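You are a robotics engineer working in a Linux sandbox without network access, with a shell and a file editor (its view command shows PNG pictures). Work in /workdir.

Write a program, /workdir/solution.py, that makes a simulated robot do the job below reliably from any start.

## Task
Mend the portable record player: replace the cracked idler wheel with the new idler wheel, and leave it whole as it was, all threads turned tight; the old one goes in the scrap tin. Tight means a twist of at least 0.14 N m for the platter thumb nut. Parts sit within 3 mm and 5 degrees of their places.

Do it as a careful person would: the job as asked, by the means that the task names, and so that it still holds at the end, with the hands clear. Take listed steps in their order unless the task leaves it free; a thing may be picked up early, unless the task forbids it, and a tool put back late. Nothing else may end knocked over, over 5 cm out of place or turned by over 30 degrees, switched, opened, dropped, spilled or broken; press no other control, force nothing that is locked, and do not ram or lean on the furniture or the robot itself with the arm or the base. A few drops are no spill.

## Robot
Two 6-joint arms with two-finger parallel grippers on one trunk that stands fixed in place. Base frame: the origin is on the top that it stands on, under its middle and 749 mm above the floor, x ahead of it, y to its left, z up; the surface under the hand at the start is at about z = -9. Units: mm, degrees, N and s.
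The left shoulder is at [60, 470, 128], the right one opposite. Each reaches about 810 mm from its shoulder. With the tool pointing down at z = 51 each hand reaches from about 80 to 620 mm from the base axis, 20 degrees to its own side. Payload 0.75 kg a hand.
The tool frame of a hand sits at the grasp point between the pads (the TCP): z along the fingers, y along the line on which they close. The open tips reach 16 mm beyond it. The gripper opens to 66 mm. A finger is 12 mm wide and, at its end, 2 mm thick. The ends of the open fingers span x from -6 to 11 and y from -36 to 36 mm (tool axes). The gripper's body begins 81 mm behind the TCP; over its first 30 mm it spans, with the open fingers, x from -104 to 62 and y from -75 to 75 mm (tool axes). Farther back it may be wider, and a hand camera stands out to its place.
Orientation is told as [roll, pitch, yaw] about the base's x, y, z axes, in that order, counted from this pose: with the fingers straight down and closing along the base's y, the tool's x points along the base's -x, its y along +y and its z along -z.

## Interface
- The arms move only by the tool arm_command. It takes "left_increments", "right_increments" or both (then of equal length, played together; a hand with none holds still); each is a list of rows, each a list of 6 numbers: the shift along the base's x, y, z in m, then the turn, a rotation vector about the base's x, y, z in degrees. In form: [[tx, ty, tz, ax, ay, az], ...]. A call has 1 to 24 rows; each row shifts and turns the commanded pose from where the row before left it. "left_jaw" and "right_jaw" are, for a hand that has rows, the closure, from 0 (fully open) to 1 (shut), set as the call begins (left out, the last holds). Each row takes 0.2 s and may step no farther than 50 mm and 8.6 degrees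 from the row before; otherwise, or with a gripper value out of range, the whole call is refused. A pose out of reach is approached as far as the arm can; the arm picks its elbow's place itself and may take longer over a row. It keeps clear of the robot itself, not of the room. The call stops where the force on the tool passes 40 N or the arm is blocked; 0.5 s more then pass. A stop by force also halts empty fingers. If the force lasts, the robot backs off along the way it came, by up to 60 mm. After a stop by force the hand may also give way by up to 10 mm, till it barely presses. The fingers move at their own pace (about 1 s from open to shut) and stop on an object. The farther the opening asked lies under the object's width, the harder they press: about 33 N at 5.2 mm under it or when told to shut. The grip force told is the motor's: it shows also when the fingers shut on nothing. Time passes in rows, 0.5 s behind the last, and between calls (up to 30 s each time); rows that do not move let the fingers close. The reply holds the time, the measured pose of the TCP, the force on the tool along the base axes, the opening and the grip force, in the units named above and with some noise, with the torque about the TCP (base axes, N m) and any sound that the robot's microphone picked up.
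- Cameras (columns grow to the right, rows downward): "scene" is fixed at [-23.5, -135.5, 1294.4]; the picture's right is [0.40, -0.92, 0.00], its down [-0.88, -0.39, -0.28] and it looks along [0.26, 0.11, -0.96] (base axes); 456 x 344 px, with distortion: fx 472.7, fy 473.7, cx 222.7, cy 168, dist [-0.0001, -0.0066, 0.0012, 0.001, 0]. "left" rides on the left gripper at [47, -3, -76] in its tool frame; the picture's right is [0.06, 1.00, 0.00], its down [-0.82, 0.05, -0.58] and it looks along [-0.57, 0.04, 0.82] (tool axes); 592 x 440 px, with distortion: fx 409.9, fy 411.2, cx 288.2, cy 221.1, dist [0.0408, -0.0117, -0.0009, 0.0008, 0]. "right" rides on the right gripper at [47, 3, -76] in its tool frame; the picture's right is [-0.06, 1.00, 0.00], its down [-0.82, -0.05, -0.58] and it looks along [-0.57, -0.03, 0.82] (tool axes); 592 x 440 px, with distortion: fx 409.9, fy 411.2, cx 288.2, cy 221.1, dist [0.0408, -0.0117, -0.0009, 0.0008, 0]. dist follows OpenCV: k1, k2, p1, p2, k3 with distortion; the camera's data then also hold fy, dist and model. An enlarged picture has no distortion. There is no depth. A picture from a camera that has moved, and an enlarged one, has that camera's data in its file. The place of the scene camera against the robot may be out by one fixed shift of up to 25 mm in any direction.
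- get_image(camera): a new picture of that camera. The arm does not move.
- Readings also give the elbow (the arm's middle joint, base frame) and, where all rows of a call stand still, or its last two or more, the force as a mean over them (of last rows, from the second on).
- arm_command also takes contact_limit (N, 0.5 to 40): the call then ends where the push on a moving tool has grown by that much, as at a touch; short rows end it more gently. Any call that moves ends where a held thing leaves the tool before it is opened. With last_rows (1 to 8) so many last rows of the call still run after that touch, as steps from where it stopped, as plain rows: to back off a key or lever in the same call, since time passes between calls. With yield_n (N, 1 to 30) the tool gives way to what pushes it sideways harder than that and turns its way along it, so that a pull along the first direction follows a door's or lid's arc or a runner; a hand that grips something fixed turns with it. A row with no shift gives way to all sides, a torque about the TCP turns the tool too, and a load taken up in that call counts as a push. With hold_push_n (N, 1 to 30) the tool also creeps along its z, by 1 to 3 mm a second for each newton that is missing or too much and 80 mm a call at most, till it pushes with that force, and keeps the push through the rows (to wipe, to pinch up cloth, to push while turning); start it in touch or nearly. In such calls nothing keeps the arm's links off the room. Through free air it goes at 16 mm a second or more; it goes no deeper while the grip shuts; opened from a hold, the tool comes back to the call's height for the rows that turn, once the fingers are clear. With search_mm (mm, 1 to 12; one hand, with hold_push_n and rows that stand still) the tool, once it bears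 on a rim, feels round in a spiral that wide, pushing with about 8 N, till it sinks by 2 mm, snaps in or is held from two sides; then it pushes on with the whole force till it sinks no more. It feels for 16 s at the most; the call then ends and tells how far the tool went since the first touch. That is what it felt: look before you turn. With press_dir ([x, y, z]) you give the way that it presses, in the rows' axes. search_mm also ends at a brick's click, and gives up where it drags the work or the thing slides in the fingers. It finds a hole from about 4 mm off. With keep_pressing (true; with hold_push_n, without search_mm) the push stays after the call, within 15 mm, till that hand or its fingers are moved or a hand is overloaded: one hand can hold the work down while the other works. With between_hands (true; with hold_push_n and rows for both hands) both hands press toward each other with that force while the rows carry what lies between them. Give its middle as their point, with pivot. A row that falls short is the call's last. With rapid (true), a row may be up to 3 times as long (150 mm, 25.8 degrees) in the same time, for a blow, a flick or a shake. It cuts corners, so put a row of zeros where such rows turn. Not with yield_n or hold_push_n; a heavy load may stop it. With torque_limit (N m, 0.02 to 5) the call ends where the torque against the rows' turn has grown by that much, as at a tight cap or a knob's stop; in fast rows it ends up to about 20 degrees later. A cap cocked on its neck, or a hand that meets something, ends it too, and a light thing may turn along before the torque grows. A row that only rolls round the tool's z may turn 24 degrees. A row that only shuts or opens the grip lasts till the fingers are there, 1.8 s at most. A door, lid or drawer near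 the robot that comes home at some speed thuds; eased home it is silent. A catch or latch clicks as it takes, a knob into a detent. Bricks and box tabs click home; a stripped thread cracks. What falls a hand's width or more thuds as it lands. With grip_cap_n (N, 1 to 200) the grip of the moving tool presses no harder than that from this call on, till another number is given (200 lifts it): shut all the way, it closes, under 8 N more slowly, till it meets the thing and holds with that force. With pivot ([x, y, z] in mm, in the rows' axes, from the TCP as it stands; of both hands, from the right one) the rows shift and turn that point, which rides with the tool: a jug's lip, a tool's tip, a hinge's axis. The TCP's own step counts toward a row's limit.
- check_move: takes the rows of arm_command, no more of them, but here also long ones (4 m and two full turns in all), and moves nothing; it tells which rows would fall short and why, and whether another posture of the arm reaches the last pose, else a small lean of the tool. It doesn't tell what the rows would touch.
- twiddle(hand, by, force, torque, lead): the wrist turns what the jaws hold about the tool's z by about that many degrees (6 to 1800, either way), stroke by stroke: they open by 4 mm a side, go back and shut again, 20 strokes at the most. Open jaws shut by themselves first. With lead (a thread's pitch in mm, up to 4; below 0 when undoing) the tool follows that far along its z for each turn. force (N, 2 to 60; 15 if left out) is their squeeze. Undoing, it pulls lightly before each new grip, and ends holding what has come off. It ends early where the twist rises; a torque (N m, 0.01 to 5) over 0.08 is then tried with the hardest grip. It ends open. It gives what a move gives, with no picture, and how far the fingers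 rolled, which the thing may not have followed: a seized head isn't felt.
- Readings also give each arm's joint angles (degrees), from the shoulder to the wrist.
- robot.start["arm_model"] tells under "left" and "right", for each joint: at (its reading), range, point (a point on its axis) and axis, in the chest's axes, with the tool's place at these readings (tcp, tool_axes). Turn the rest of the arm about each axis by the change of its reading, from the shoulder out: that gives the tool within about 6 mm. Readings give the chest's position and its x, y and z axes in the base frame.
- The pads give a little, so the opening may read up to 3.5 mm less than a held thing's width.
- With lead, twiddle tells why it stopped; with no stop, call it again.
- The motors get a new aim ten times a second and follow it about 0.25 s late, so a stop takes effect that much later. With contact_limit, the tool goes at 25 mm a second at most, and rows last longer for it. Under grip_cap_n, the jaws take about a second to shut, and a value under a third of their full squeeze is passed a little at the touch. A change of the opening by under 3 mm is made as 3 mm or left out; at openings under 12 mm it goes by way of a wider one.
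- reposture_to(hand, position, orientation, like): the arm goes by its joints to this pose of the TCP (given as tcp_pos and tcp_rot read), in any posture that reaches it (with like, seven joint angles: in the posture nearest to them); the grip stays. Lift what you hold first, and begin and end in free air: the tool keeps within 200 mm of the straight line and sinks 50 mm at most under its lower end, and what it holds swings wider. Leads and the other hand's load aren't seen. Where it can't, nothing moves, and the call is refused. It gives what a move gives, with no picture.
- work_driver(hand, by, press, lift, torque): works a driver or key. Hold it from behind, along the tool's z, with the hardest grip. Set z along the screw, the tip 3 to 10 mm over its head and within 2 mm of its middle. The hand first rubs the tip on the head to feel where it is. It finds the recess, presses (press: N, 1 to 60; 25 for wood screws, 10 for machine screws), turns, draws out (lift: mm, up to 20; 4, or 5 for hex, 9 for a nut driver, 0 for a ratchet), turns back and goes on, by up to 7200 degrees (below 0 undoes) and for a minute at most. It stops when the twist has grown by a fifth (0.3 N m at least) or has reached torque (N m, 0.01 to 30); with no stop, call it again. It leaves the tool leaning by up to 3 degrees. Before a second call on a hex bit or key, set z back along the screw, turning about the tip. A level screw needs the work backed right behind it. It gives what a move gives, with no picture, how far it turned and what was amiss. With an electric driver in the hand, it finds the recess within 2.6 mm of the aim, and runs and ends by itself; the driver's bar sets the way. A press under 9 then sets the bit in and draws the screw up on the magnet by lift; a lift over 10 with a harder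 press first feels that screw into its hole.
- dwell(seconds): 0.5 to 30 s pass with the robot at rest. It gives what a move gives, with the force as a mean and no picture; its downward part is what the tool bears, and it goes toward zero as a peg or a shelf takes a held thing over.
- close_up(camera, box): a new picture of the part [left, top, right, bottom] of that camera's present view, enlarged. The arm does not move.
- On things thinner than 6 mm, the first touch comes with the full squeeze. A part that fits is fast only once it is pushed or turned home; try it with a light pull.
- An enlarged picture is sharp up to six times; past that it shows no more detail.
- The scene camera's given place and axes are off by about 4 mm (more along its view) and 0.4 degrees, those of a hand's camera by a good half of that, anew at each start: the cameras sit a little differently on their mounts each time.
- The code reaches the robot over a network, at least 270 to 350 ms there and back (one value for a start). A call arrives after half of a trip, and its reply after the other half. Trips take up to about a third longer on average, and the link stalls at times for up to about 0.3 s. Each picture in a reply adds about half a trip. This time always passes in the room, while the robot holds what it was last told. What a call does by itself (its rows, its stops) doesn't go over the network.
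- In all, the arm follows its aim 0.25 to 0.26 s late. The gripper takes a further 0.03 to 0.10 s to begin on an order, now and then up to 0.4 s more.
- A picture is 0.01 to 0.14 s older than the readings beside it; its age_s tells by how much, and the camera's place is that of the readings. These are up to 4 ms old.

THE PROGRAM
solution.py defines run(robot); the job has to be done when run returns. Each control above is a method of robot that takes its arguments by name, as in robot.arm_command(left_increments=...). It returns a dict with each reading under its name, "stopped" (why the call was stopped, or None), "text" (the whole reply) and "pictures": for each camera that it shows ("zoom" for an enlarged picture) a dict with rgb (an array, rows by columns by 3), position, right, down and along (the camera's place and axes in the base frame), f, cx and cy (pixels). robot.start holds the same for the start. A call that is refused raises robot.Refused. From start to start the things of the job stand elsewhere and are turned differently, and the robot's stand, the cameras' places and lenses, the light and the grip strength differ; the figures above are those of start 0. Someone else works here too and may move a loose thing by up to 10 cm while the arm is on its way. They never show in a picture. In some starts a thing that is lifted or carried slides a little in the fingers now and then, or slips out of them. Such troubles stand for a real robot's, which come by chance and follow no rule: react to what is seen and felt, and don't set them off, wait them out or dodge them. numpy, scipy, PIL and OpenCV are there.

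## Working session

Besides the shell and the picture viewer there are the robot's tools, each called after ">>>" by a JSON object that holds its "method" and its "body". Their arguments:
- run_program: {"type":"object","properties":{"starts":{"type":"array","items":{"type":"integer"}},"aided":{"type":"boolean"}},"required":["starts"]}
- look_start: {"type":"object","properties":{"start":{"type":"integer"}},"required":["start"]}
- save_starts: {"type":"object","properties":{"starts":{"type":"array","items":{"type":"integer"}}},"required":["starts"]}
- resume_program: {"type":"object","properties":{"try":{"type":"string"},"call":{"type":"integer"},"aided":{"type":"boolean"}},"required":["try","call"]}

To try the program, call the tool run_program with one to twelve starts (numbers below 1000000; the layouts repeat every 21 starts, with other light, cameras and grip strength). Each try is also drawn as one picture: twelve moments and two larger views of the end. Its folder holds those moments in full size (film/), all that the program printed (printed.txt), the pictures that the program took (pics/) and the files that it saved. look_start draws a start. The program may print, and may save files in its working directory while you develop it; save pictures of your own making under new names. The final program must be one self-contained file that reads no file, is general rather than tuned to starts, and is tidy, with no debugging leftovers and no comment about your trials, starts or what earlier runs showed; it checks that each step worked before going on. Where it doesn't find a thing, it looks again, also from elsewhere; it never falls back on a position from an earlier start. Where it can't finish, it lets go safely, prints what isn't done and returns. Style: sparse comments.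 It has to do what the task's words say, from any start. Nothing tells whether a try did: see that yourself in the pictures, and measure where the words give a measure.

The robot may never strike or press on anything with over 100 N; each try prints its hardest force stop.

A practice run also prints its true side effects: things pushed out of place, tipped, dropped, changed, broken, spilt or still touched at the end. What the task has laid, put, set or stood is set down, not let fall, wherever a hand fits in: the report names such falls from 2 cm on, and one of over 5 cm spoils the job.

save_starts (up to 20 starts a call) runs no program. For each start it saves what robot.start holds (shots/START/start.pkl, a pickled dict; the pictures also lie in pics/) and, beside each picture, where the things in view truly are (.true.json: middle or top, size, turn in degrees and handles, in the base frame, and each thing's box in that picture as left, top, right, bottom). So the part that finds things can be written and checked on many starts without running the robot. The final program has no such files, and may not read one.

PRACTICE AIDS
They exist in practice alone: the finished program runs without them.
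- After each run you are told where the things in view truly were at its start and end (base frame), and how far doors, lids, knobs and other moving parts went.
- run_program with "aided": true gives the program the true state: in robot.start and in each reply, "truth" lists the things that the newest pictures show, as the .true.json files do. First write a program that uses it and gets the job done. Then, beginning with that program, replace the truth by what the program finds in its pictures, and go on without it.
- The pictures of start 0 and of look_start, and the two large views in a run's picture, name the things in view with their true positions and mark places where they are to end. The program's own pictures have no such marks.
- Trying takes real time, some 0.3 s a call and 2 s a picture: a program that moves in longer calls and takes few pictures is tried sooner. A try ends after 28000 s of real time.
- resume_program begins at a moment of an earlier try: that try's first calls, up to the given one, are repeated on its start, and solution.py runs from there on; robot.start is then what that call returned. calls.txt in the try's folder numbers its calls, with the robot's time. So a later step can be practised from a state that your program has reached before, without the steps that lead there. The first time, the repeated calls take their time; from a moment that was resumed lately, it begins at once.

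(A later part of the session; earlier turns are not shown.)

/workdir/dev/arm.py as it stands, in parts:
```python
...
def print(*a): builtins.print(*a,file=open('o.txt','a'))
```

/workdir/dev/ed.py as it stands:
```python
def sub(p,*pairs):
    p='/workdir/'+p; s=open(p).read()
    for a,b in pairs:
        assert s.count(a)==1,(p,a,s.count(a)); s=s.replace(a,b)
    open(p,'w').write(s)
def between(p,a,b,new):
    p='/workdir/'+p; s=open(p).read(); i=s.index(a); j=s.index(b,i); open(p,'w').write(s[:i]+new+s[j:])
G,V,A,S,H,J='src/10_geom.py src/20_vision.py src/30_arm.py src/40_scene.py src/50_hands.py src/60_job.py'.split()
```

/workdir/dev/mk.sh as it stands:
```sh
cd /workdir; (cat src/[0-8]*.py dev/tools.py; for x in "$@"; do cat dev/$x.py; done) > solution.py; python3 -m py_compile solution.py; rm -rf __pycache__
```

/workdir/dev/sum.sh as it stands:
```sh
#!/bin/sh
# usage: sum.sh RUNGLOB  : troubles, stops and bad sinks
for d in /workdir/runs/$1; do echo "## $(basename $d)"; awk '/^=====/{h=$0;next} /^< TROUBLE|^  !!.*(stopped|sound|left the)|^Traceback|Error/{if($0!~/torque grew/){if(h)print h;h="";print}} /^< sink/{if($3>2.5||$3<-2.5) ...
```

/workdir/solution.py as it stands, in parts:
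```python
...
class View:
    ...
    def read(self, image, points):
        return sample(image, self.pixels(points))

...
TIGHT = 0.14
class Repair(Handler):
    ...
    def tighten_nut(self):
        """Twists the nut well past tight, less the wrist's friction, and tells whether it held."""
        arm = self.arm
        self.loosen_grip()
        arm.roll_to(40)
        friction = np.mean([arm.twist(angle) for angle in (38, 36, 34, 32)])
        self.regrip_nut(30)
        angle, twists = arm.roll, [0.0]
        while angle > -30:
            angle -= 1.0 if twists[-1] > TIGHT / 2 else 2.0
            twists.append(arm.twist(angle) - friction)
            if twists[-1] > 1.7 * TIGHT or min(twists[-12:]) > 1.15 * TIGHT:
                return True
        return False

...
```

View /workdir/pics/m.png

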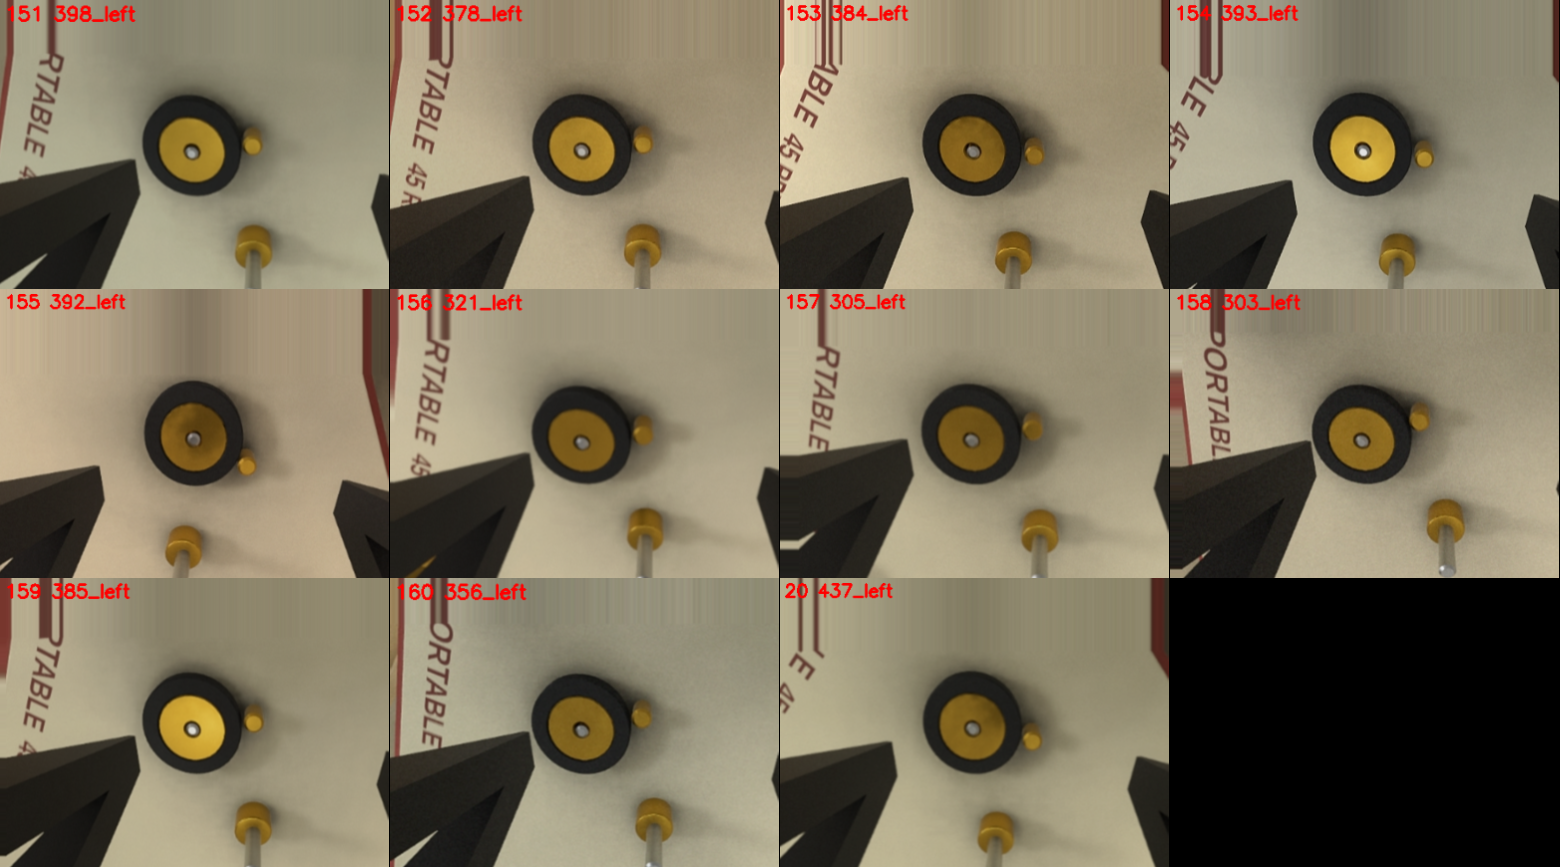

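```bash
cd /workdir; cat > dev/torque.py <<'E'
import numpy as np
def run(robot):
    s=max(('left','right'),key=lambda s:robot.start[s+'_grip_force']); r=robot.start
    print('last twist',r[s+'_ft_torque'][2],'grip',r[s+'_grip_force']); q0=r[s+'_joint angles'][6]; o=[]
    for k in range(34):
        r=robot.arm_command(**{s+'_increments':[[0,0,0,0,0,1 if k<26 else 8]]+[[0]*6]*4}); o.append(r[s+'_ft_torque'][2])
    print('undoing',o)
    print('peak %.2f, loose %.2f'%(-min(o),-np.mean(o[-3:])))
E
cp dev/torque.py solution.py
```

```text
(no output)
```

>>> {"method": "resume_program", "body": {"try": "035_start158", "call": 438}}

```text
start 158: the program ran to its end; ended at 852 s after 34 calls; force stops 0; side effects: phono nut is still touched; picture: runs/036_start158/film.png
truly, at the start (base frame, mm): portable record player middle [338.0, 71.0, 54.0], turned -66.0 degrees; new idler wheel middle [311.0, -300.0, 12.0], turned -85.0 degrees; turntable platter middle [331.0, 106.0, 83.0], turned -66.0 degrees; platter thumb nut middle [331.0, 106.0, 106.0], turned -66.0 degrees; phono scrap top [281.0, -196.0, 4.0], turned 34.0 degrees; scrap tin middle [281.0, -196.0, 11.0], turned 34.0 degrees; record player project board middle [345.0, -55.0, 2.0], turned -84.0 degrees; record player leaflet middle [620.0, 38.0, 124.0], turned -85.0 degrees
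truly, at the end (base frame, mm): portable record player middle [338.0, 71.0, 54.0], turned -66.0 degrees; turntable platter middle [331.0, 106.0, 83.0], turned -66.0 degrees; platter thumb nut middle [331.0, 106.0, 106.0], turned -140.0 degrees; cracked idler wheel middle [283.0, -194.0, 8.0], turned -6.0 degrees; phono scrap top [280.0, -197.0, 4.0], turned 34.0 degrees; record player project board middle [345.0, -55.0, 2.0], turned -84.0 degrees; record player leaflet middle [620.0, 38.0, 124.0], turned -85.0 degrees; scrap tin middle [280.0, -197.0, 11.0], turned 34.0 degrees
last twist 0.28 grip 33.0
undoing [0.12, -0.12, -0.2, -0.19, -0.18, -0.14, -0.16, -0.2, -0.19, -0.22, -0.23, -0.28, -0.27, -0.25, -0.23, -0.2, -0.24, -0.2, -0.19, -0.24, -0.18, -0.18, -0.22, -0.17, -0.14, -0.18, -0.1, -0.08, -0.04, -0.03, -0.04, -0.11, -0.04, -0.01]
peak 0.28, loose 0.05
```

>>> {"method": "resume_program", "body": {"try": "035_start156", "call": 451}}

```text
start 156: the program ran to its end; ended at 837 s after 34 calls; force stops 1, the hardest at 48 N; side effects: phono nut is still touched; picture: runs/037_start156/film.png
truly, at the start (base frame, mm): portable record player middle [373.0, -91.0, 62.0], turned -84.0 degrees; new idler wheel middle [289.0, -297.0, 20.0], turned -96.0 degrees; turntable platter middle [378.0, -56.0, 91.0], turned -84.0 degrees; platter thumb nut middle [378.0, -56.0, 114.0], turned -84.0 degrees; phono scrap top [420.0, -348.0, 12.0], turned -95.0 degrees; scrap tin middle [420.0, -348.0, 19.0], turned -95.0 degrees; record player project board middle [369.0, -63.0, 10.0], turned -95.0 degrees
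truly, at the end (base frame, mm): portable record player middle [373.0, -92.0, 62.0], turned -84.0 degrees; turntable platter middle [378.0, -56.0, 91.0], turned -84.0 degrees; platter thumb nut middle [378.0, -56.0, 114.0], turned -161.0 degrees; cracked idler wheel middle [425.0, -346.0, 16.0], turned -83.0 degrees; phono scrap top [420.0, -348.0, 12.0], turned -95.0 degrees; record player project board middle [369.0, -63.0, 10.0], turned -95.0 degrees; record player leaflet middle [648.0, -132.0, 132.0], turned -95.0 degrees; scrap tin middle [420.0, -348.0, 19.0], turned -95.0 degrees
last twist 0.25 grip 32.8
undoing [0.01, -0.23, -0.19, -0.23, -0.22, -0.19, -0.18, -0.17, -0.15, -0.17, -0.2, -0.13, -0.11, -0.13, -0.11, -0.13, -0.1, -0.13, -0.05, -0.05, -0.05, -0.02, -0.04, -0.07, -0.09, -0.06, -0.06, -0.04, -0.04, -0.07, -0.06, -0.1, -0.03, -0.06]
peak 0.23, loose 0.06
```

>>> {"method": "resume_program", "body": {"try": "035_start160", "call": 453}}

```text
start 160: the program ran to its end; ended at 856 s after 34 calls; force stops 0; side effects: phono nut is still touched; picture: runs/038_start160/film.png
truly, at the start (base frame, mm): portable record player middle [359.0, 21.0, 62.0], turned -75.0 degrees; new idler wheel middle [297.0, -245.0, 20.0], turned -94.0 degrees; turntable platter middle [358.0, 57.0, 91.0], turned -75.0 degrees; platter thumb nut middle [358.0, 57.0, 113.0], turned -75.0 degrees; phono scrap top [430.0, -291.0, 12.0], turned -93.0 degrees; record player project board middle [369.0, -8.0, 10.0], turned -93.0 degrees; scrap tin middle [430.0, -291.0, 19.0], turned -93.0 degrees; record player leaflet middle [651.0, 24.0, 131.0], turned -92.0 degrees
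truly, at the end (base frame, mm): portable record player middle [359.0, 20.0, 62.0], turned -75.0 degrees; turntable platter middle [358.0, 56.0, 91.0], turned -76.0 degrees; platter thumb nut middle [357.0, 56.0, 114.0], turned -136.0 degrees; cracked idler wheel middle [435.0, -290.0, 16.0], turned -66.0 degrees; phono scrap top [431.0, -291.0, 12.0], turned -93.0 degrees; record player project board middle [369.0, -8.0, 10.0], turned -93.0 degrees; scrap tin middle [431.0, -291.0, 19.0], turned -93.0 degrees; record player leaflet middle [651.0, 24.0, 131.0], turned -92.0 degrees
last twist 0.34 grip 33.4
undoing [0.14, -0.06, -0.22, -0.24, -0.27, -0.26, -0.24, -0.25, -0.26, -0.26, -0.2, -0.23, -0.23, -0.22, -0.23, -0.19, -0.18, -0.21, -0.17, -0.16, -0.16, -0.15, -0.15, -0.16, -0.1, -0.06, -0.1, -0.08, -0.08, -0.1, -0.09, -0.11, -0.05, -0.1]
peak 0.27, loose 0.09
```

```bash
cd /workdir; cp bak/solution_035.py solution.py
```

```text
(no output)
```

```bash
cd /workdir; cat > dev/torque2.py <<'E'
import numpy as np
def run(robot):
    s=max(('left','right'),key=lambda s:robot.start[s+'_grip_force']); r=robot.start; o=[]; q0=r[s+'_joint angles'][6]
    for k in range(24):
        r=robot.arm_command(**{s+'_increments':[[0,0,0,0,0,-2.5]]+[[0]*6]*4}); o.append('%.0f:%.2f'%(abs(r[s+'_joint angles'][6]-q0),r[s+'_ft_torque'][2]))
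        o+=[l for l in r['text'].split('\n') if 'sound' in l or 'crack' in l]
    print(*o)
E
cp dev/torque2.py solution.py
```

```text
(no output)
```

>>> {"method": "resume_program", "body": {"try": "035_start156", "call": 451}}

```text
start 156: the program ran to its end; ended at 818 s after 24 calls; force stops 0; side effects: phono nut is still touched; picture: runs/039_start156/film.png
truly, at the start (base frame, mm): portable record player middle [373.0, -91.0, 62.0], turned -84.0 degrees; new idler wheel middle [289.0, -297.0, 20.0], turned -96.0 degrees; turntable platter middle [378.0, -56.0, 91.0], turned -84.0 degrees; platter thumb nut middle [378.0, -56.0, 114.0], turned -84.0 degrees; phono scrap top [420.0, -348.0, 12.0], turned -95.0 degrees; scrap tin middle [420.0, -348.0, 19.0], turned -95.0 degrees; record player project board middle [369.0, -63.0, 10.0], turned -95.0 degrees
truly, at the end (base frame, mm): portable record player middle [373.0, -92.0, 62.0], turned -85.0 degrees; turntable platter middle [378.0, -56.0, 91.0], turned -84.0 degrees; platter thumb nut middle [378.0, -56.0, 114.0], turned 102.0 degrees; cracked idler wheel middle [425.0, -346.0, 16.0], turned -83.0 degrees; phono scrap top [420.0, -348.0, 12.0], turned -95.0 degrees; record player project board middle [369.0, -63.0, 10.0], turned -95.0 degrees; record player leaflet middle [648.0, -132.0, 132.0], turned -95.0 degrees; scrap tin middle [420.0, -348.0, 19.0], turned -95.0 degrees
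2:0.25 5:0.29 7:0.32 9:0.33 12:0.28 14:0.37 17:0.51 19:0.49 21:0.41 24:0.41 28:0.12 30:0.17 32:0.30 35:0.17 37:0.18 39:0.25 41:0.33 44:0.38 46:0.48 49:0.29 52:0.30 54:0.27 56:0.20 59:0.32
```

>>> {"method": "resume_program", "body": {"try": "035_start158", "call": 438}}

```text
start 158: the program ran to its end; ended at 833 s after 24 calls; force stops 0; side effects: phono nut is still touched; picture: runs/040_start158/film.png
truly, at the start (base frame, mm): portable record player middle [338.0, 71.0, 54.0], turned -66.0 degrees; new idler wheel middle [311.0, -300.0, 12.0], turned -85.0 degrees; turntable platter middle [331.0, 106.0, 83.0], turned -66.0 degrees; platter thumb nut middle [331.0, 106.0, 106.0], turned -66.0 degrees; phono scrap top [281.0, -196.0, 4.0], turned 34.0 degrees; scrap tin middle [281.0, -196.0, 11.0], turned 34.0 degrees; record player project board middle [345.0, -55.0, 2.0], turned -84.0 degrees; record player leaflet middle [620.0, 38.0, 124.0], turned -85.0 degrees
truly, at the end (base frame, mm): portable record player middle [338.0, 71.0, 54.0], turned -66.0 degrees; turntable platter middle [331.0, 106.0, 83.0], turned -66.0 degrees; platter thumb nut middle [331.0, 107.0, 106.0], turned 137.0 degrees; cracked idler wheel middle [283.0, -194.0, 8.0], turned -6.0 degrees; phono scrap top [280.0, -197.0, 4.0], turned 34.0 degrees; record player project board middle [345.0, -55.0, 2.0], turned -84.0 degrees; record player leaflet middle [620.0, 38.0, 124.0], turned -85.0 degrees; scrap tin middle [280.0, -197.0, 11.0], turned 34.0 degrees
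3:0.29 5:0.31 8:0.28 10:0.34 12:0.32 15:0.17 18:0.16 20:0.16 23:0.26 25:0.30 27:0.34 29:0.40 32:0.36 35:0.36 38:0.21 40:0.25 42:0.37 45:0.34 47:0.36 49:0.43 52:0.40 55:0.17 58:0.17 60:0.25
```

```bash
cd /workdir; cp bak/solution_035.py solution.py
```

```text
(no output)
```

```bash
cd /workdir; for s in 156 160 155 157 20 154; do echo "$s: $(awk '$4=="reposture_to"{printf "R%s ",$1} $4=="get_image"&&$1>55{printf "%s ",$1}' runs/035_start$s/calls.txt)"; done; sh dev/mk.sh x7
```

```text
156: R1 R2 R6 R18 R30 R36 123 135 R137 139 142 151 156 R166 172 174 177 179 R181 183 185 187 190 201 206 208 230 232 235 239 247 252 269 271 273 R275 277 279 282 293 297 340 R342 344 346 349 365 369 R441 457 R459 R460 
160: R1 R2 R5 R17 R33 R52 57 136 148 150 153 164 169 181 R183 185 187 190 200 208 221 223 226 235 240 242 263 265 268 272 280 285 302 304 R306 308 310 312 315 325 329 363 365 367 370 382 387 R438 459 R461 
155: R1 R2 R6 R10 R22 R38 R51 56 146 161 163 166 174 179 191 R193 195 197 R199 202 211 216 R226 229 238 243 245 268 270 273 283 288 R301 304 307 317 320 339 341 343 345 347 350 362 366 399 401 403 406 421 425 R435 R512 549 R551 
157: R1 R2 R6 R20 R32 R38 R65 124 134 R136 138 141 150 155 R169 171 173 175 178 186 191 193 215 217 220 224 234 239 254 256 258 R260 263 265 268 280 284 314 R316 318 320 323 335 339 R437 463 R465 R466 
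20: R1 R2 R5 R17 R33 R46 114 126 128 131 142 147 159 R161 163 165 R167 170 181 186 R198 202 216 221 223 246 248 251 261 266 R279 282 285 299 302 317 319 321 323 325 328 338 R342 349 351 353 355 358 360 363 372 376 388 390 393 404 408 449 451 453 456 468 473 R528 565 R567 
154: R1 R2 R5 R17 R33 R48 120 132 134 137 146 R148 155 158 167 172 185 R187 189 R191 193 196 207 212 R224 228 242 247 249 272 274 277 287 292 R304 307 310 320 323 341 343 345 347 349 352 362 366 391 393 395 398 408 413 R470 500 R502 
```

>>> {"method": "run_program", "body": {"starts": [156,160], "aided": true}}

```text
start 156: the program ran to its end; ended at 747 s after 435 calls; force stops 0; side effects: none; picture: runs/041_start156/film.png
truly, at the start (base frame, mm): portable record player middle [373.0, -91.0, 62.0], turned -84.0 degrees; new idler wheel middle [289.0, -297.0, 20.0], turned -96.0 degrees; turntable platter middle [378.0, -56.0, 91.0], turned -84.0 degrees; platter thumb nut middle [378.0, -56.0, 114.0], turned -84.0 degrees; phono scrap top [420.0, -348.0, 12.0], turned -95.0 degrees; scrap tin middle [420.0, -348.0, 19.0], turned -95.0 degrees; record player project board middle [369.0, -63.0, 10.0], turned -95.0 degrees
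truly, at the end (base frame, mm): portable record player middle [373.0, -92.0, 62.0], turned -84.0 degrees; turntable platter middle [378.0, -56.0, 91.0], turned -87.0 degrees; platter thumb nut middle [378.0, -56.0, 114.0], turned 125.0 degrees; cracked idler wheel middle [426.0, -347.0, 16.0], turned -84.0 degrees; phono scrap top [421.0, -349.0, 12.0], turned -95.0 degrees; scrap tin middle [421.0, -349.0, 19.0], turned -95.0 degrees; record player project board middle [369.0, -63.0, 10.0], turned -95.0 degrees; record player leaflet middle [648.0, -132.0, 132.0], turned -95.0 degrees
DONE

start 160: the program ran to its end; ended at 817 s after 450 calls; force stops 0; side effects: none; picture: runs/041_start160/film.png
truly, at the start (base frame, mm): portable record player middle [359.0, 21.0, 62.0], turned -75.0 degrees; new idler wheel middle [297.0, -245.0, 20.0], turned -94.0 degrees; turntable platter middle [358.0, 57.0, 91.0], turned -75.0 degrees; platter thumb nut middle [358.0, 57.0, 113.0], turned -75.0 degrees; phono scrap top [430.0, -291.0, 12.0], turned -93.0 degrees; record player project board middle [369.0, -8.0, 10.0], turned -93.0 degrees; scrap tin middle [430.0, -291.0, 19.0], turned -93.0 degrees; record player leaflet middle [651.0, 24.0, 131.0], turned -92.0 degrees
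truly, at the end (base frame, mm): portable record player middle [359.0, 21.0, 62.0], turned -75.0 degrees; turntable platter middle [358.0, 56.0, 91.0], turned -75.0 degrees; platter thumb nut middle [358.0, 57.0, 113.0], turned 150.0 degrees; cracked idler wheel middle [438.0, -290.0, 16.0], turned -95.0 degrees; phono scrap top [430.0, -292.0, 12.0], turned -93.0 degrees; scrap tin middle [430.0, -292.0, 19.0], turned -93.0 degrees
Trouble: the left hand was stopped: stopped in row 5 (left hand): the held thing left the tool; the commanded pose is now the measured one.
DONE
```

```bash
cd /workdir; cp bak/solution_035.py solution.py; sh dev/sum.sh '041_*' | cut -c1-140
```

```text
## 041_start156
## 041_start160
 1 ===== take the thumb nut off
 1 < sink 4.8
 1 ===== lift the platter off
 1   !! 171 stopped in row 5 (left hand): the held thing left the tool; the commanded pose is now the measured one
 1 < TROUBLE set_down the left hand was stopped: stopped in row 5 (left hand): the held thing left the tool; the commanded pose is now the m
```

```bash
cd /workdir; python3 - <<'E'
exec(open('/workdir/dev/ed.py').read())
sub(J,("""            if twists[-1] > 1.7 * TIGHT or min(twists[-12:]) > 1.15 * TIGHT:
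                return True
""","""            twist = sum(twists[-3:]) / 3
            if twist > 1.7 * TIGHT or min(twists[-12:]) > 1.15 * TIGHT:
                print(f"The thumb nut holds a twist of {twist:.2f} N m.")
                return True
"""))
E
cat src/*.py > solution.py; python3 -m py_compile solution.py; rm -rf __pycache__; diff bak/solution_035.py solution.py
```

```text
1459c1459,1461
<             if twists[-1] > 1.7 * TIGHT or min(twists[-12:]) > 1.15 * TIGHT:
---
>             twist = sum(twists[-3:]) / 3
>             if twist > 1.7 * TIGHT or min(twists[-12:]) > 1.15 * TIGHT:
>                 print(f"The thumb nut holds a twist of {twist:.2f} N m.")
```

>>> {"method": "run_program", "body": {"starts": [161,162,163,164,165,166,167,168,169,170,171]}}

```text
start 161: the program ran to its end; ended at 766 s after 446 calls; force stops 0; side effects: none; picture: runs/042_start161/film.png
truly, at the start (base frame, mm): portable record player middle [323.0, 36.0, 57.0], turned -87.0 degrees; new idler wheel middle [285.0, -150.0, 15.0], turned -94.0 degrees; turntable platter middle [329.0, 71.0, 86.0], turned -87.0 degrees; platter thumb nut middle [329.0, 71.0, 109.0], turned -87.0 degrees; phono scrap top [418.0, -197.0, 7.0], turned -93.0 degrees; record player project board middle [358.0, 86.0, 5.0], turned -93.0 degrees; scrap tin middle [418.0, -197.0, 14.0], turned -93.0 degrees; record player leaflet middle [635.0, 46.0, 127.0], turned -94.0 degrees
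truly, at the end (base frame, mm): portable record player middle [322.0, 37.0, 57.0], turned -87.0 degrees; turntable platter middle [329.0, 72.0, 86.0], turned -91.0 degrees; platter thumb nut middle [329.0, 72.0, 109.0], turned 149.0 degrees; cracked idler wheel middle [420.0, -193.0, 11.0], turned -118.0 degrees; phono scrap top [418.0, -196.0, 7.0], turned -93.0 degrees; scrap tin middle [418.0, -196.0, 14.0], turned -93.0 degrees; record player project board middle [358.0, 86.0, 5.0], turned -93.0 degrees
The thumb nut holds a twist of 0.25 N m.
The idler wheel is replaced and the thumb nut is tight.

start 162: the program ran to its end; ended at 758 s after 448 calls; force stops 0; side effects: none; picture: runs/042_start162/film.png
truly, at the start (base frame, mm): portable record player middle [365.0, -7.0, 55.0], turned -80.0 degrees; new idler wheel middle [287.0, -247.0, 13.0], turned -94.0 degrees; turntable platter middle [367.0, 29.0, 84.0], turned -80.0 degrees; platter thumb nut middle [367.0, 29.0, 107.0], turned -80.0 degrees; phono scrap top [420.0, -295.0, 5.0], turned -93.0 degrees; record player project board middle [360.0, -11.0, 3.0], turned -93.0 degrees; scrap tin middle [420.0, -295.0, 12.0], turned -93.0 degrees; record player leaflet middle [639.0, -84.0, 124.0], turned -93.0 degrees
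truly, at the end (base frame, mm): portable record player middle [365.0, -7.0, 55.0], turned -80.0 degrees; turntable platter middle [367.0, 28.0, 84.0], turned -80.0 degrees; platter thumb nut middle [367.0, 29.0, 107.0], turned 146.0 degrees; cracked idler wheel middle [425.0, -293.0, 9.0], turned -98.0 degrees; phono scrap top [420.0, -295.0, 5.0], turned -93.0 degrees; scrap tin middle [420.0, -295.0, 12.0], turned -93.0 degrees; record player leaflet middle [639.0, -84.0, 124.0], turned -93.0 degrees
The thumb nut holds a twist of 0.25 N m.
The idler wheel is replaced and the thumb nut is tight.

start 163: the program ran to its end; ended at 890 s after 503 calls; force stops 0; side effects: none; picture: runs/042_start163/film.png
truly, at the start (base frame, mm): portable record player middle [324.0, 41.0, 54.0], turned -96.0 degrees; new idler wheel middle [244.0, -170.0, 12.0], turned -96.0 degrees; turntable platter middle [335.0, 75.0, 83.0], turned -96.0 degrees; platter thumb nut middle [335.0, 75.0, 106.0], turned -96.0 degrees; phono scrap top [145.0, -178.0, 4.0], turned 99.0 degrees; record player project board middle [322.0, 65.0, 2.0], turned -94.0 degrees; scrap tin middle [145.0, -178.0, 11.0], turned 99.0 degrees; record player leaflet middle [607.0, 6.0, 124.0], turned -93.0 degrees
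truly, at the end (base frame, mm): portable record player middle [323.0, 42.0, 54.0], turned -96.0 degrees; turntable platter middle [335.0, 76.0, 83.0], turned -92.0 degrees; platter thumb nut middle [335.0, 76.0, 106.0], turned 130.0 degrees; cracked idler wheel middle [147.0, -177.0, 8.0], turned 165.0 degrees; phono scrap top [146.0, -181.0, 4.0], turned 99.0 degrees; scrap tin middle [146.0, -181.0, 11.0], turned 99.0 degrees; record player project board middle [322.0, 65.0, 2.0], turned -94.0 degrees
The thumb nut holds a twist of 0.24 N m.
The idler wheel is replaced and the thumb nut is tight.

start 164: the program ran to its end; ended at 910 s after 524 calls; force stops 0; side effects: none; picture: runs/042_start164/film.png
truly, at the start (base frame, mm): portable record player middle [357.0, 104.0, 57.0], turned -84.0 degrees; new idler wheel middle [289.0, -250.0, 15.0], turned -92.0 degrees; turntable platter middle [361.0, 140.0, 86.0], turned -84.0 degrees; platter thumb nut middle [361.0, 140.0, 109.0], turned -84.0 degrees; phono scrap top [424.0, -292.0, 7.0], turned -91.0 degrees; record player project board middle [354.0, -11.0, 5.0], turned -91.0 degrees; scrap tin middle [424.0, -292.0, 14.0], turned -91.0 degrees; record player leaflet middle [643.0, 59.0, 127.0], turned -92.0 degrees
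truly, at the end (base frame, mm): portable record player middle [356.0, 105.0, 57.0], turned -84.0 degrees; turntable platter middle [361.0, 140.0, 86.0], turned -84.0 degrees; platter thumb nut middle [361.0, 140.0, 109.0], turned 136.0 degrees; cracked idler wheel middle [428.0, -290.0, 11.0], turned 153.0 degrees; phono scrap top [424.0, -293.0, 7.0], turned -91.0 degrees; scrap tin middle [424.0, -293.0, 14.0], turned -91.0 degrees
The thumb nut holds a twist of 0.26 N m.
The idler wheel is replaced and the thumb nut is tight.

start 165: the program ran to its end; ended at 856 s after 506 calls; force stops 0; side effects: none; picture: runs/042_start165/film.png
truly, at the start (base frame, mm): portable record player middle [371.0, 82.0, 57.0], turned -82.0 degrees; new idler wheel middle [315.0, -181.0, 15.0], turned -89.0 degrees; turntable platter middle [374.0, 118.0, 86.0], turned -82.0 degrees; platter thumb nut middle [374.0, 118.0, 108.0], turned -82.0 degrees; phono scrap top [397.0, -216.0, 7.0], turned -92.0 degrees; scrap tin middle [397.0, -216.0, 14.0], turned -92.0 degrees; record player project board middle [367.0, 61.0, 5.0], turned -88.0 degrees; record player leaflet middle [646.0, 4.0, 126.0], turned -88.0 degrees
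truly, at the end (base frame, mm): portable record player middle [371.0, 83.0, 57.0], turned -82.0 degrees; turntable platter middle [375.0, 118.0, 86.0], turned -83.0 degrees; platter thumb nut middle [374.0, 118.0, 108.0], turned 149.0 degrees; cracked idler wheel middle [402.0, -213.0, 11.0], turned 158.0 degrees; phono scrap top [397.0, -216.0, 7.0], turned -92.0 degrees; scrap tin middle [397.0, -216.0, 14.0], turned -92.0 degrees; record player project board middle [367.0, 61.0, 5.0], turned -88.0 degrees
The thumb nut holds a twist of 0.26 N m.
The idler wheel is replaced and the thumb nut is tight.

start 166: the program ran to its end; ended at 924 s after 540 calls; force stops 0; side effects: none; picture: runs/042_start166/film.png
truly, at the start (base frame, mm): portable record player middle [361.0, -56.0, 58.0], turned -86.0 degrees; new idler wheel middle [284.0, -254.0, 16.0], turned -92.0 degrees; turntable platter middle [367.0, -21.0, 87.0], turned -86.0 degrees; platter thumb nut middle [367.0, -21.0, 110.0], turned -86.0 degrees; phono scrap top [419.0, -295.0, 8.0], turned -90.0 degrees; record player project board middle [346.0, -14.0, 6.0], turned -90.0 degrees; scrap tin middle [419.0, -295.0, 15.0], turned -90.0 degrees; record player leaflet middle [621.0, 15.0, 128.0], turned -90.0 degrees
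truly, at the end (base frame, mm): portable record player middle [361.0, -57.0, 58.0], turned -86.0 degrees; turntable platter middle [366.0, -21.0, 87.0], turned -95.0 degrees; platter thumb nut middle [367.0, -21.0, 110.0], turned 31.0 degrees; cracked idler wheel middle [423.0, -295.0, 12.0], turned -72.0 degrees; phono scrap top [419.0, -296.0, 8.0], turned -91.0 degrees; scrap tin middle [419.0, -296.0, 15.0], turned -91.0 degrees
Trouble: the platter is no longer where it was.
The thumb nut holds a twist of 0.24 N m.
The idler wheel is replaced and the thumb nut is tight.

start 167: the program ran to its end; ended at 906 s after 534 calls; force stops 0; side effects: none; picture: runs/042_start167/film.png
truly, at the start (base frame, mm): portable record player middle [353.0, 53.0, 58.0], turned -94.0 degrees; new idler wheel middle [313.0, -216.0, 16.0], turned -89.0 degrees; turntable platter middle [364.0, 88.0, 87.0], turned -94.0 degrees; platter thumb nut middle [364.0, 88.0, 110.0], turned -94.0 degrees; phono scrap top [449.0, -252.0, 8.0], turned -88.0 degrees; scrap tin middle [449.0, -252.0, 15.0], turned -88.0 degrees; record player project board middle [365.0, 26.0, 6.0], turned -88.0 degrees; record player leaflet middle [642.0, 56.0, 128.0], turned -89.0 degrees
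truly, at the end (base frame, mm): portable record player middle [353.0, 53.0, 58.0], turned -94.0 degrees; turntable platter middle [363.0, 88.0, 87.0], turned -93.0 degrees; platter thumb nut middle [364.0, 88.0, 110.0], turned 120.0 degrees; cracked idler wheel middle [454.0, -249.0, 12.0], turned 167.0 degrees; phono scrap top [450.0, -252.0, 8.0], turned -88.0 degrees; scrap tin middle [450.0, -252.0, 15.0], turned -88.0 degrees; record player project board middle [365.0, 26.0, 6.0], turned -88.0 degrees
The thumb nut holds a twist of 0.24 N m.
The idler wheel is replaced and the thumb nut is tight.

start 168: the program ran to its end; ended at 852 s after 496 calls; force stops 0; side effects: none; picture: runs/042_start168/film.png
truly, at the start (base frame, mm): portable record player middle [334.0, 89.0, 56.0], turned -100.0 degrees; turntable platter middle [348.0, 122.0, 84.0], turned -100.0 degrees; platter thumb nut middle [348.0, 122.0, 107.0], turned -100.0 degrees; phono scrap top [369.0, -198.0, 6.0], turned -89.0 degrees; scrap tin middle [369.0, -198.0, 13.0], turned -89.0 degrees; record player project board middle [356.0, 56.0, 4.0], turned -94.0 degrees; record player leaflet middle [625.0, 39.0, 125.0], turned -94.0 degrees
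truly, at the end (base frame, mm): portable record player middle [334.0, 90.0, 56.0], turned -99.0 degrees; turntable platter middle [348.0, 123.0, 84.0], turned -100.0 degrees; platter thumb nut middle [347.0, 123.0, 107.0], turned 115.0 degrees; cracked idler wheel middle [373.0, -196.0, 10.0], turned 127.0 degrees; phono scrap top [369.0, -198.0, 6.0], turned -89.0 degrees; scrap tin middle [369.0, -198.0, 13.0], turned -89.0 degrees; record player project board middle [356.0, 56.0, 4.0], turned -94.0 degrees
truly, parts that move: shipping carton back bottom flap turns from 90 (shut) to 0 (open) degrees: 0 at the start, 0 to 0 on the way, 0 at the end; shipping carton left bottom flap turns from 90 (shut) to 0 (open) degrees: 0 at the start, 0 to 0 on the way, 0 at the end; shipping carton front bottom flap turns from 90 (shut) to 0 (open) degrees: 0 at the start, 0 to 0 on the way, 0 at the end
The thumb nut holds a twist of 0.24 N m.
The idler wheel is replaced and the thumb nut is tight.

start 169: the program ran to its end; ended at 776 s after 466 calls; force stops 0; side effects: none; picture: runs/042_start169/film.png
truly, at the start (base frame, mm): portable record player middle [355.0, -26.0, 62.0], turned -102.0 degrees; new idler wheel middle [328.0, -267.0, 20.0], turned -87.0 degrees; turntable platter middle [370.0, 7.0, 91.0], turned -102.0 degrees; platter thumb nut middle [370.0, 7.0, 114.0], turned -102.0 degrees; phono scrap top [466.0, -297.0, 12.0], turned -86.0 degrees; scrap tin middle [466.0, -297.0, 19.0], turned -86.0 degrees; record player project board middle [371.0, -23.0, 10.0], turned -86.0 degrees; record player leaflet middle [645.0, -17.0, 131.0], turned -86.0 degrees
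truly, at the end (base frame, mm): portable record player middle [355.0, -25.0, 62.0], turned -102.0 degrees; turntable platter middle [369.0, 7.0, 91.0], turned -168.0 degrees; platter thumb nut middle [370.0, 7.0, 114.0], turned 113.0 degrees; cracked idler wheel middle [472.0, -289.0, 16.0], turned -99.0 degrees; phono scrap top [466.0, -296.0, 12.0], turned -86.0 degrees; scrap tin middle [466.0, -296.0, 19.0], turned -86.0 degrees; record player project board middle [371.0, -23.0, 10.0], turned -86.0 degrees
The thumb nut holds a twist of 0.25 N m.
The idler wheel is replaced and the thumb nut is tight.

start 170: the program ran to its end; ended at 858 s after 522 calls; force stops 0; side effects: none; picture: runs/042_start170/film.png
truly, at the start (base frame, mm): portable record player middle [361.0, 131.0, 62.0], turned -101.0 degrees; new idler wheel middle [306.0, -227.0, 20.0], turned -90.0 degrees; turntable platter middle [376.0, 164.0, 91.0], turned -101.0 degrees; platter thumb nut middle [376.0, 164.0, 114.0], turned -101.0 degrees; phono scrap top [442.0, -265.0, 12.0], turned -89.0 degrees; record player project board middle [362.0, 14.0, 10.0], turned -89.0 degrees; scrap tin middle [442.0, -265.0, 19.0], turned -89.0 degrees; record player leaflet middle [653.0, 20.0, 132.0], turned -88.0 degrees
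truly, at the end (base frame, mm): portable record player middle [361.0, 131.0, 62.0], turned -101.0 degrees; turntable platter middle [375.0, 164.0, 91.0], turned -102.0 degrees; platter thumb nut middle [375.0, 164.0, 114.0], turned 120.0 degrees; cracked idler wheel middle [445.0, -263.0, 16.0], turned 121.0 degrees; phono scrap top [442.0, -265.0, 12.0], turned -89.0 degrees; scrap tin middle [442.0, -265.0, 19.0], turned -89.0 degrees
The thumb nut holds a twist of 0.25 N m.
The idler wheel is replaced and the thumb nut is tight.

start 171: the program ran to its end; ended at 883 s after 520 calls; force stops 0; side effects: none; picture: runs/042_start171/film.png
truly, at the start (base frame, mm): portable record player middle [350.0, 43.0, 59.0], turned -93.0 degrees; new idler wheel middle [296.0, -293.0, 17.0], turned -90.0 degrees; turntable platter middle [361.0, 77.0, 88.0], turned -93.0 degrees; platter thumb nut middle [361.0, 77.0, 111.0], turned -93.0 degrees; record player project board middle [349.0, -52.0, 7.0], turned -88.0 degrees; scrap tin middle [432.0, -329.0, 16.0], turned -88.0 degrees; record player leaflet middle [634.0, 32.0, 129.0], turned -87.0 degrees
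truly, at the end (base frame, mm): portable record player middle [350.0, 43.0, 59.0], turned -93.0 degrees; turntable platter middle [360.0, 78.0, 88.0], turned -92.0 degrees; platter thumb nut middle [360.0, 77.0, 111.0], turned 129.0 degrees; cracked idler wheel middle [437.0, -326.0, 13.0], turned 165.0 degrees; phono scrap top [432.0, -330.0, 9.0], turned -88.0 degrees; scrap tin middle [432.0, -330.0, 16.0], turned -88.0 degrees; record player project board middle [349.0, -51.0, 7.0], turned -88.0 degrees
The thumb nut holds a twist of 0.25 N m.
The idler wheel is replaced and the thumb nut is tight.
```

```bash
cd /workdir && cat src/*.py | diff - solution.py && echo same && wc solution.py && ls && cat dev/lastwheel.py && python3 dev/lastwheel.py '042_*'
```

```text
same
 1538  8052 68984 solution.py
bak
dev
pics
runs
shots
solution.py
src
start0
exec(open('/workdir/dev/h.py').read())
import json
ims=[]; sc=Scene()
for d in sorted(glob.glob('/workdir/runs/'+sys.argv[1])):
    fs=sorted(glob.glob(d+'/pics/*.png'),key=lambda f:int(os.path.basename(f).split('_')[0]))
    for f in fs[::-1][:25]:
        v=View(dict(json.load(open(f[:-3]+'json')),rgb=cv2.imread(f)[:,:,::-1])); brass=v.layers[...,GOLD]>.5*v.layers[...,GREY]+5
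        R=[fit(v,WHEEL_SHAPE,T,4,10,20) for T in slanted_poses(v,WHEEL_SHAPE,brass,[13.3],8)[:2]]
        R=[r for r in R if r[1]>.75 and sc.right_colours(sc.new,v,r[0])]
        if R:
            T=max(R,key=lambda r:r[1])[0]; im=crop(v,[],T[:3,3],62,1); cv2.putText(im,d.split('start')[1]+' '+os.path.basename(f)[:-4],(5,22),0,.7,(0,0,255),2); ims.append(cv2.resize(im,(390,290))); break
    else: print('none',d)
    c=[l.split() for l in open(d+'/calls.txt')]; last=max(i for i,l in enumerate(c) if l[3]=='get_image'); t=[float(l[1]) for l in c]
    print(d[-3:],c[last][0],np.diff(t[last-9:last]))
mont(ims,cols=4,w=390)
161 444 [1.9 1.8 1.8 1.  1.9 1.6 2.  1.9]
162 446 [1.9 1.8 1.8 1.1 1.9 1.7 2.1 2.2]
163 501 [2.  1.8 1.8 1.1 1.9 1.6 2.1 1.6]
164 522 [1.9 1.9 1.9 1.1 2.7 1.7 2.5 1.7]
165 504 [1.8 1.9 1.8 1.  1.9 1.6 2.  1.4]
166 537 [1.8 1.8 1.8 1.1 1.8 1.8 3.1 1.4]
167 532 [1.9 1.8 1.9 1.1 1.6 1.9 2.  1.5]
168 494 [1.8 1.8 1.9 1.1 1.9 1.6 2.1 1.2]
169 464 [1.8 1.8 1.8 1.  1.8 2.1 2.  1.6]
170 520 [1.8 1.9 1.8 1.  1.8 1.6 2.  1.6]
171 518 [1.8 1.8 1.9 1.  1.9 1.6 2.  1.7]
```

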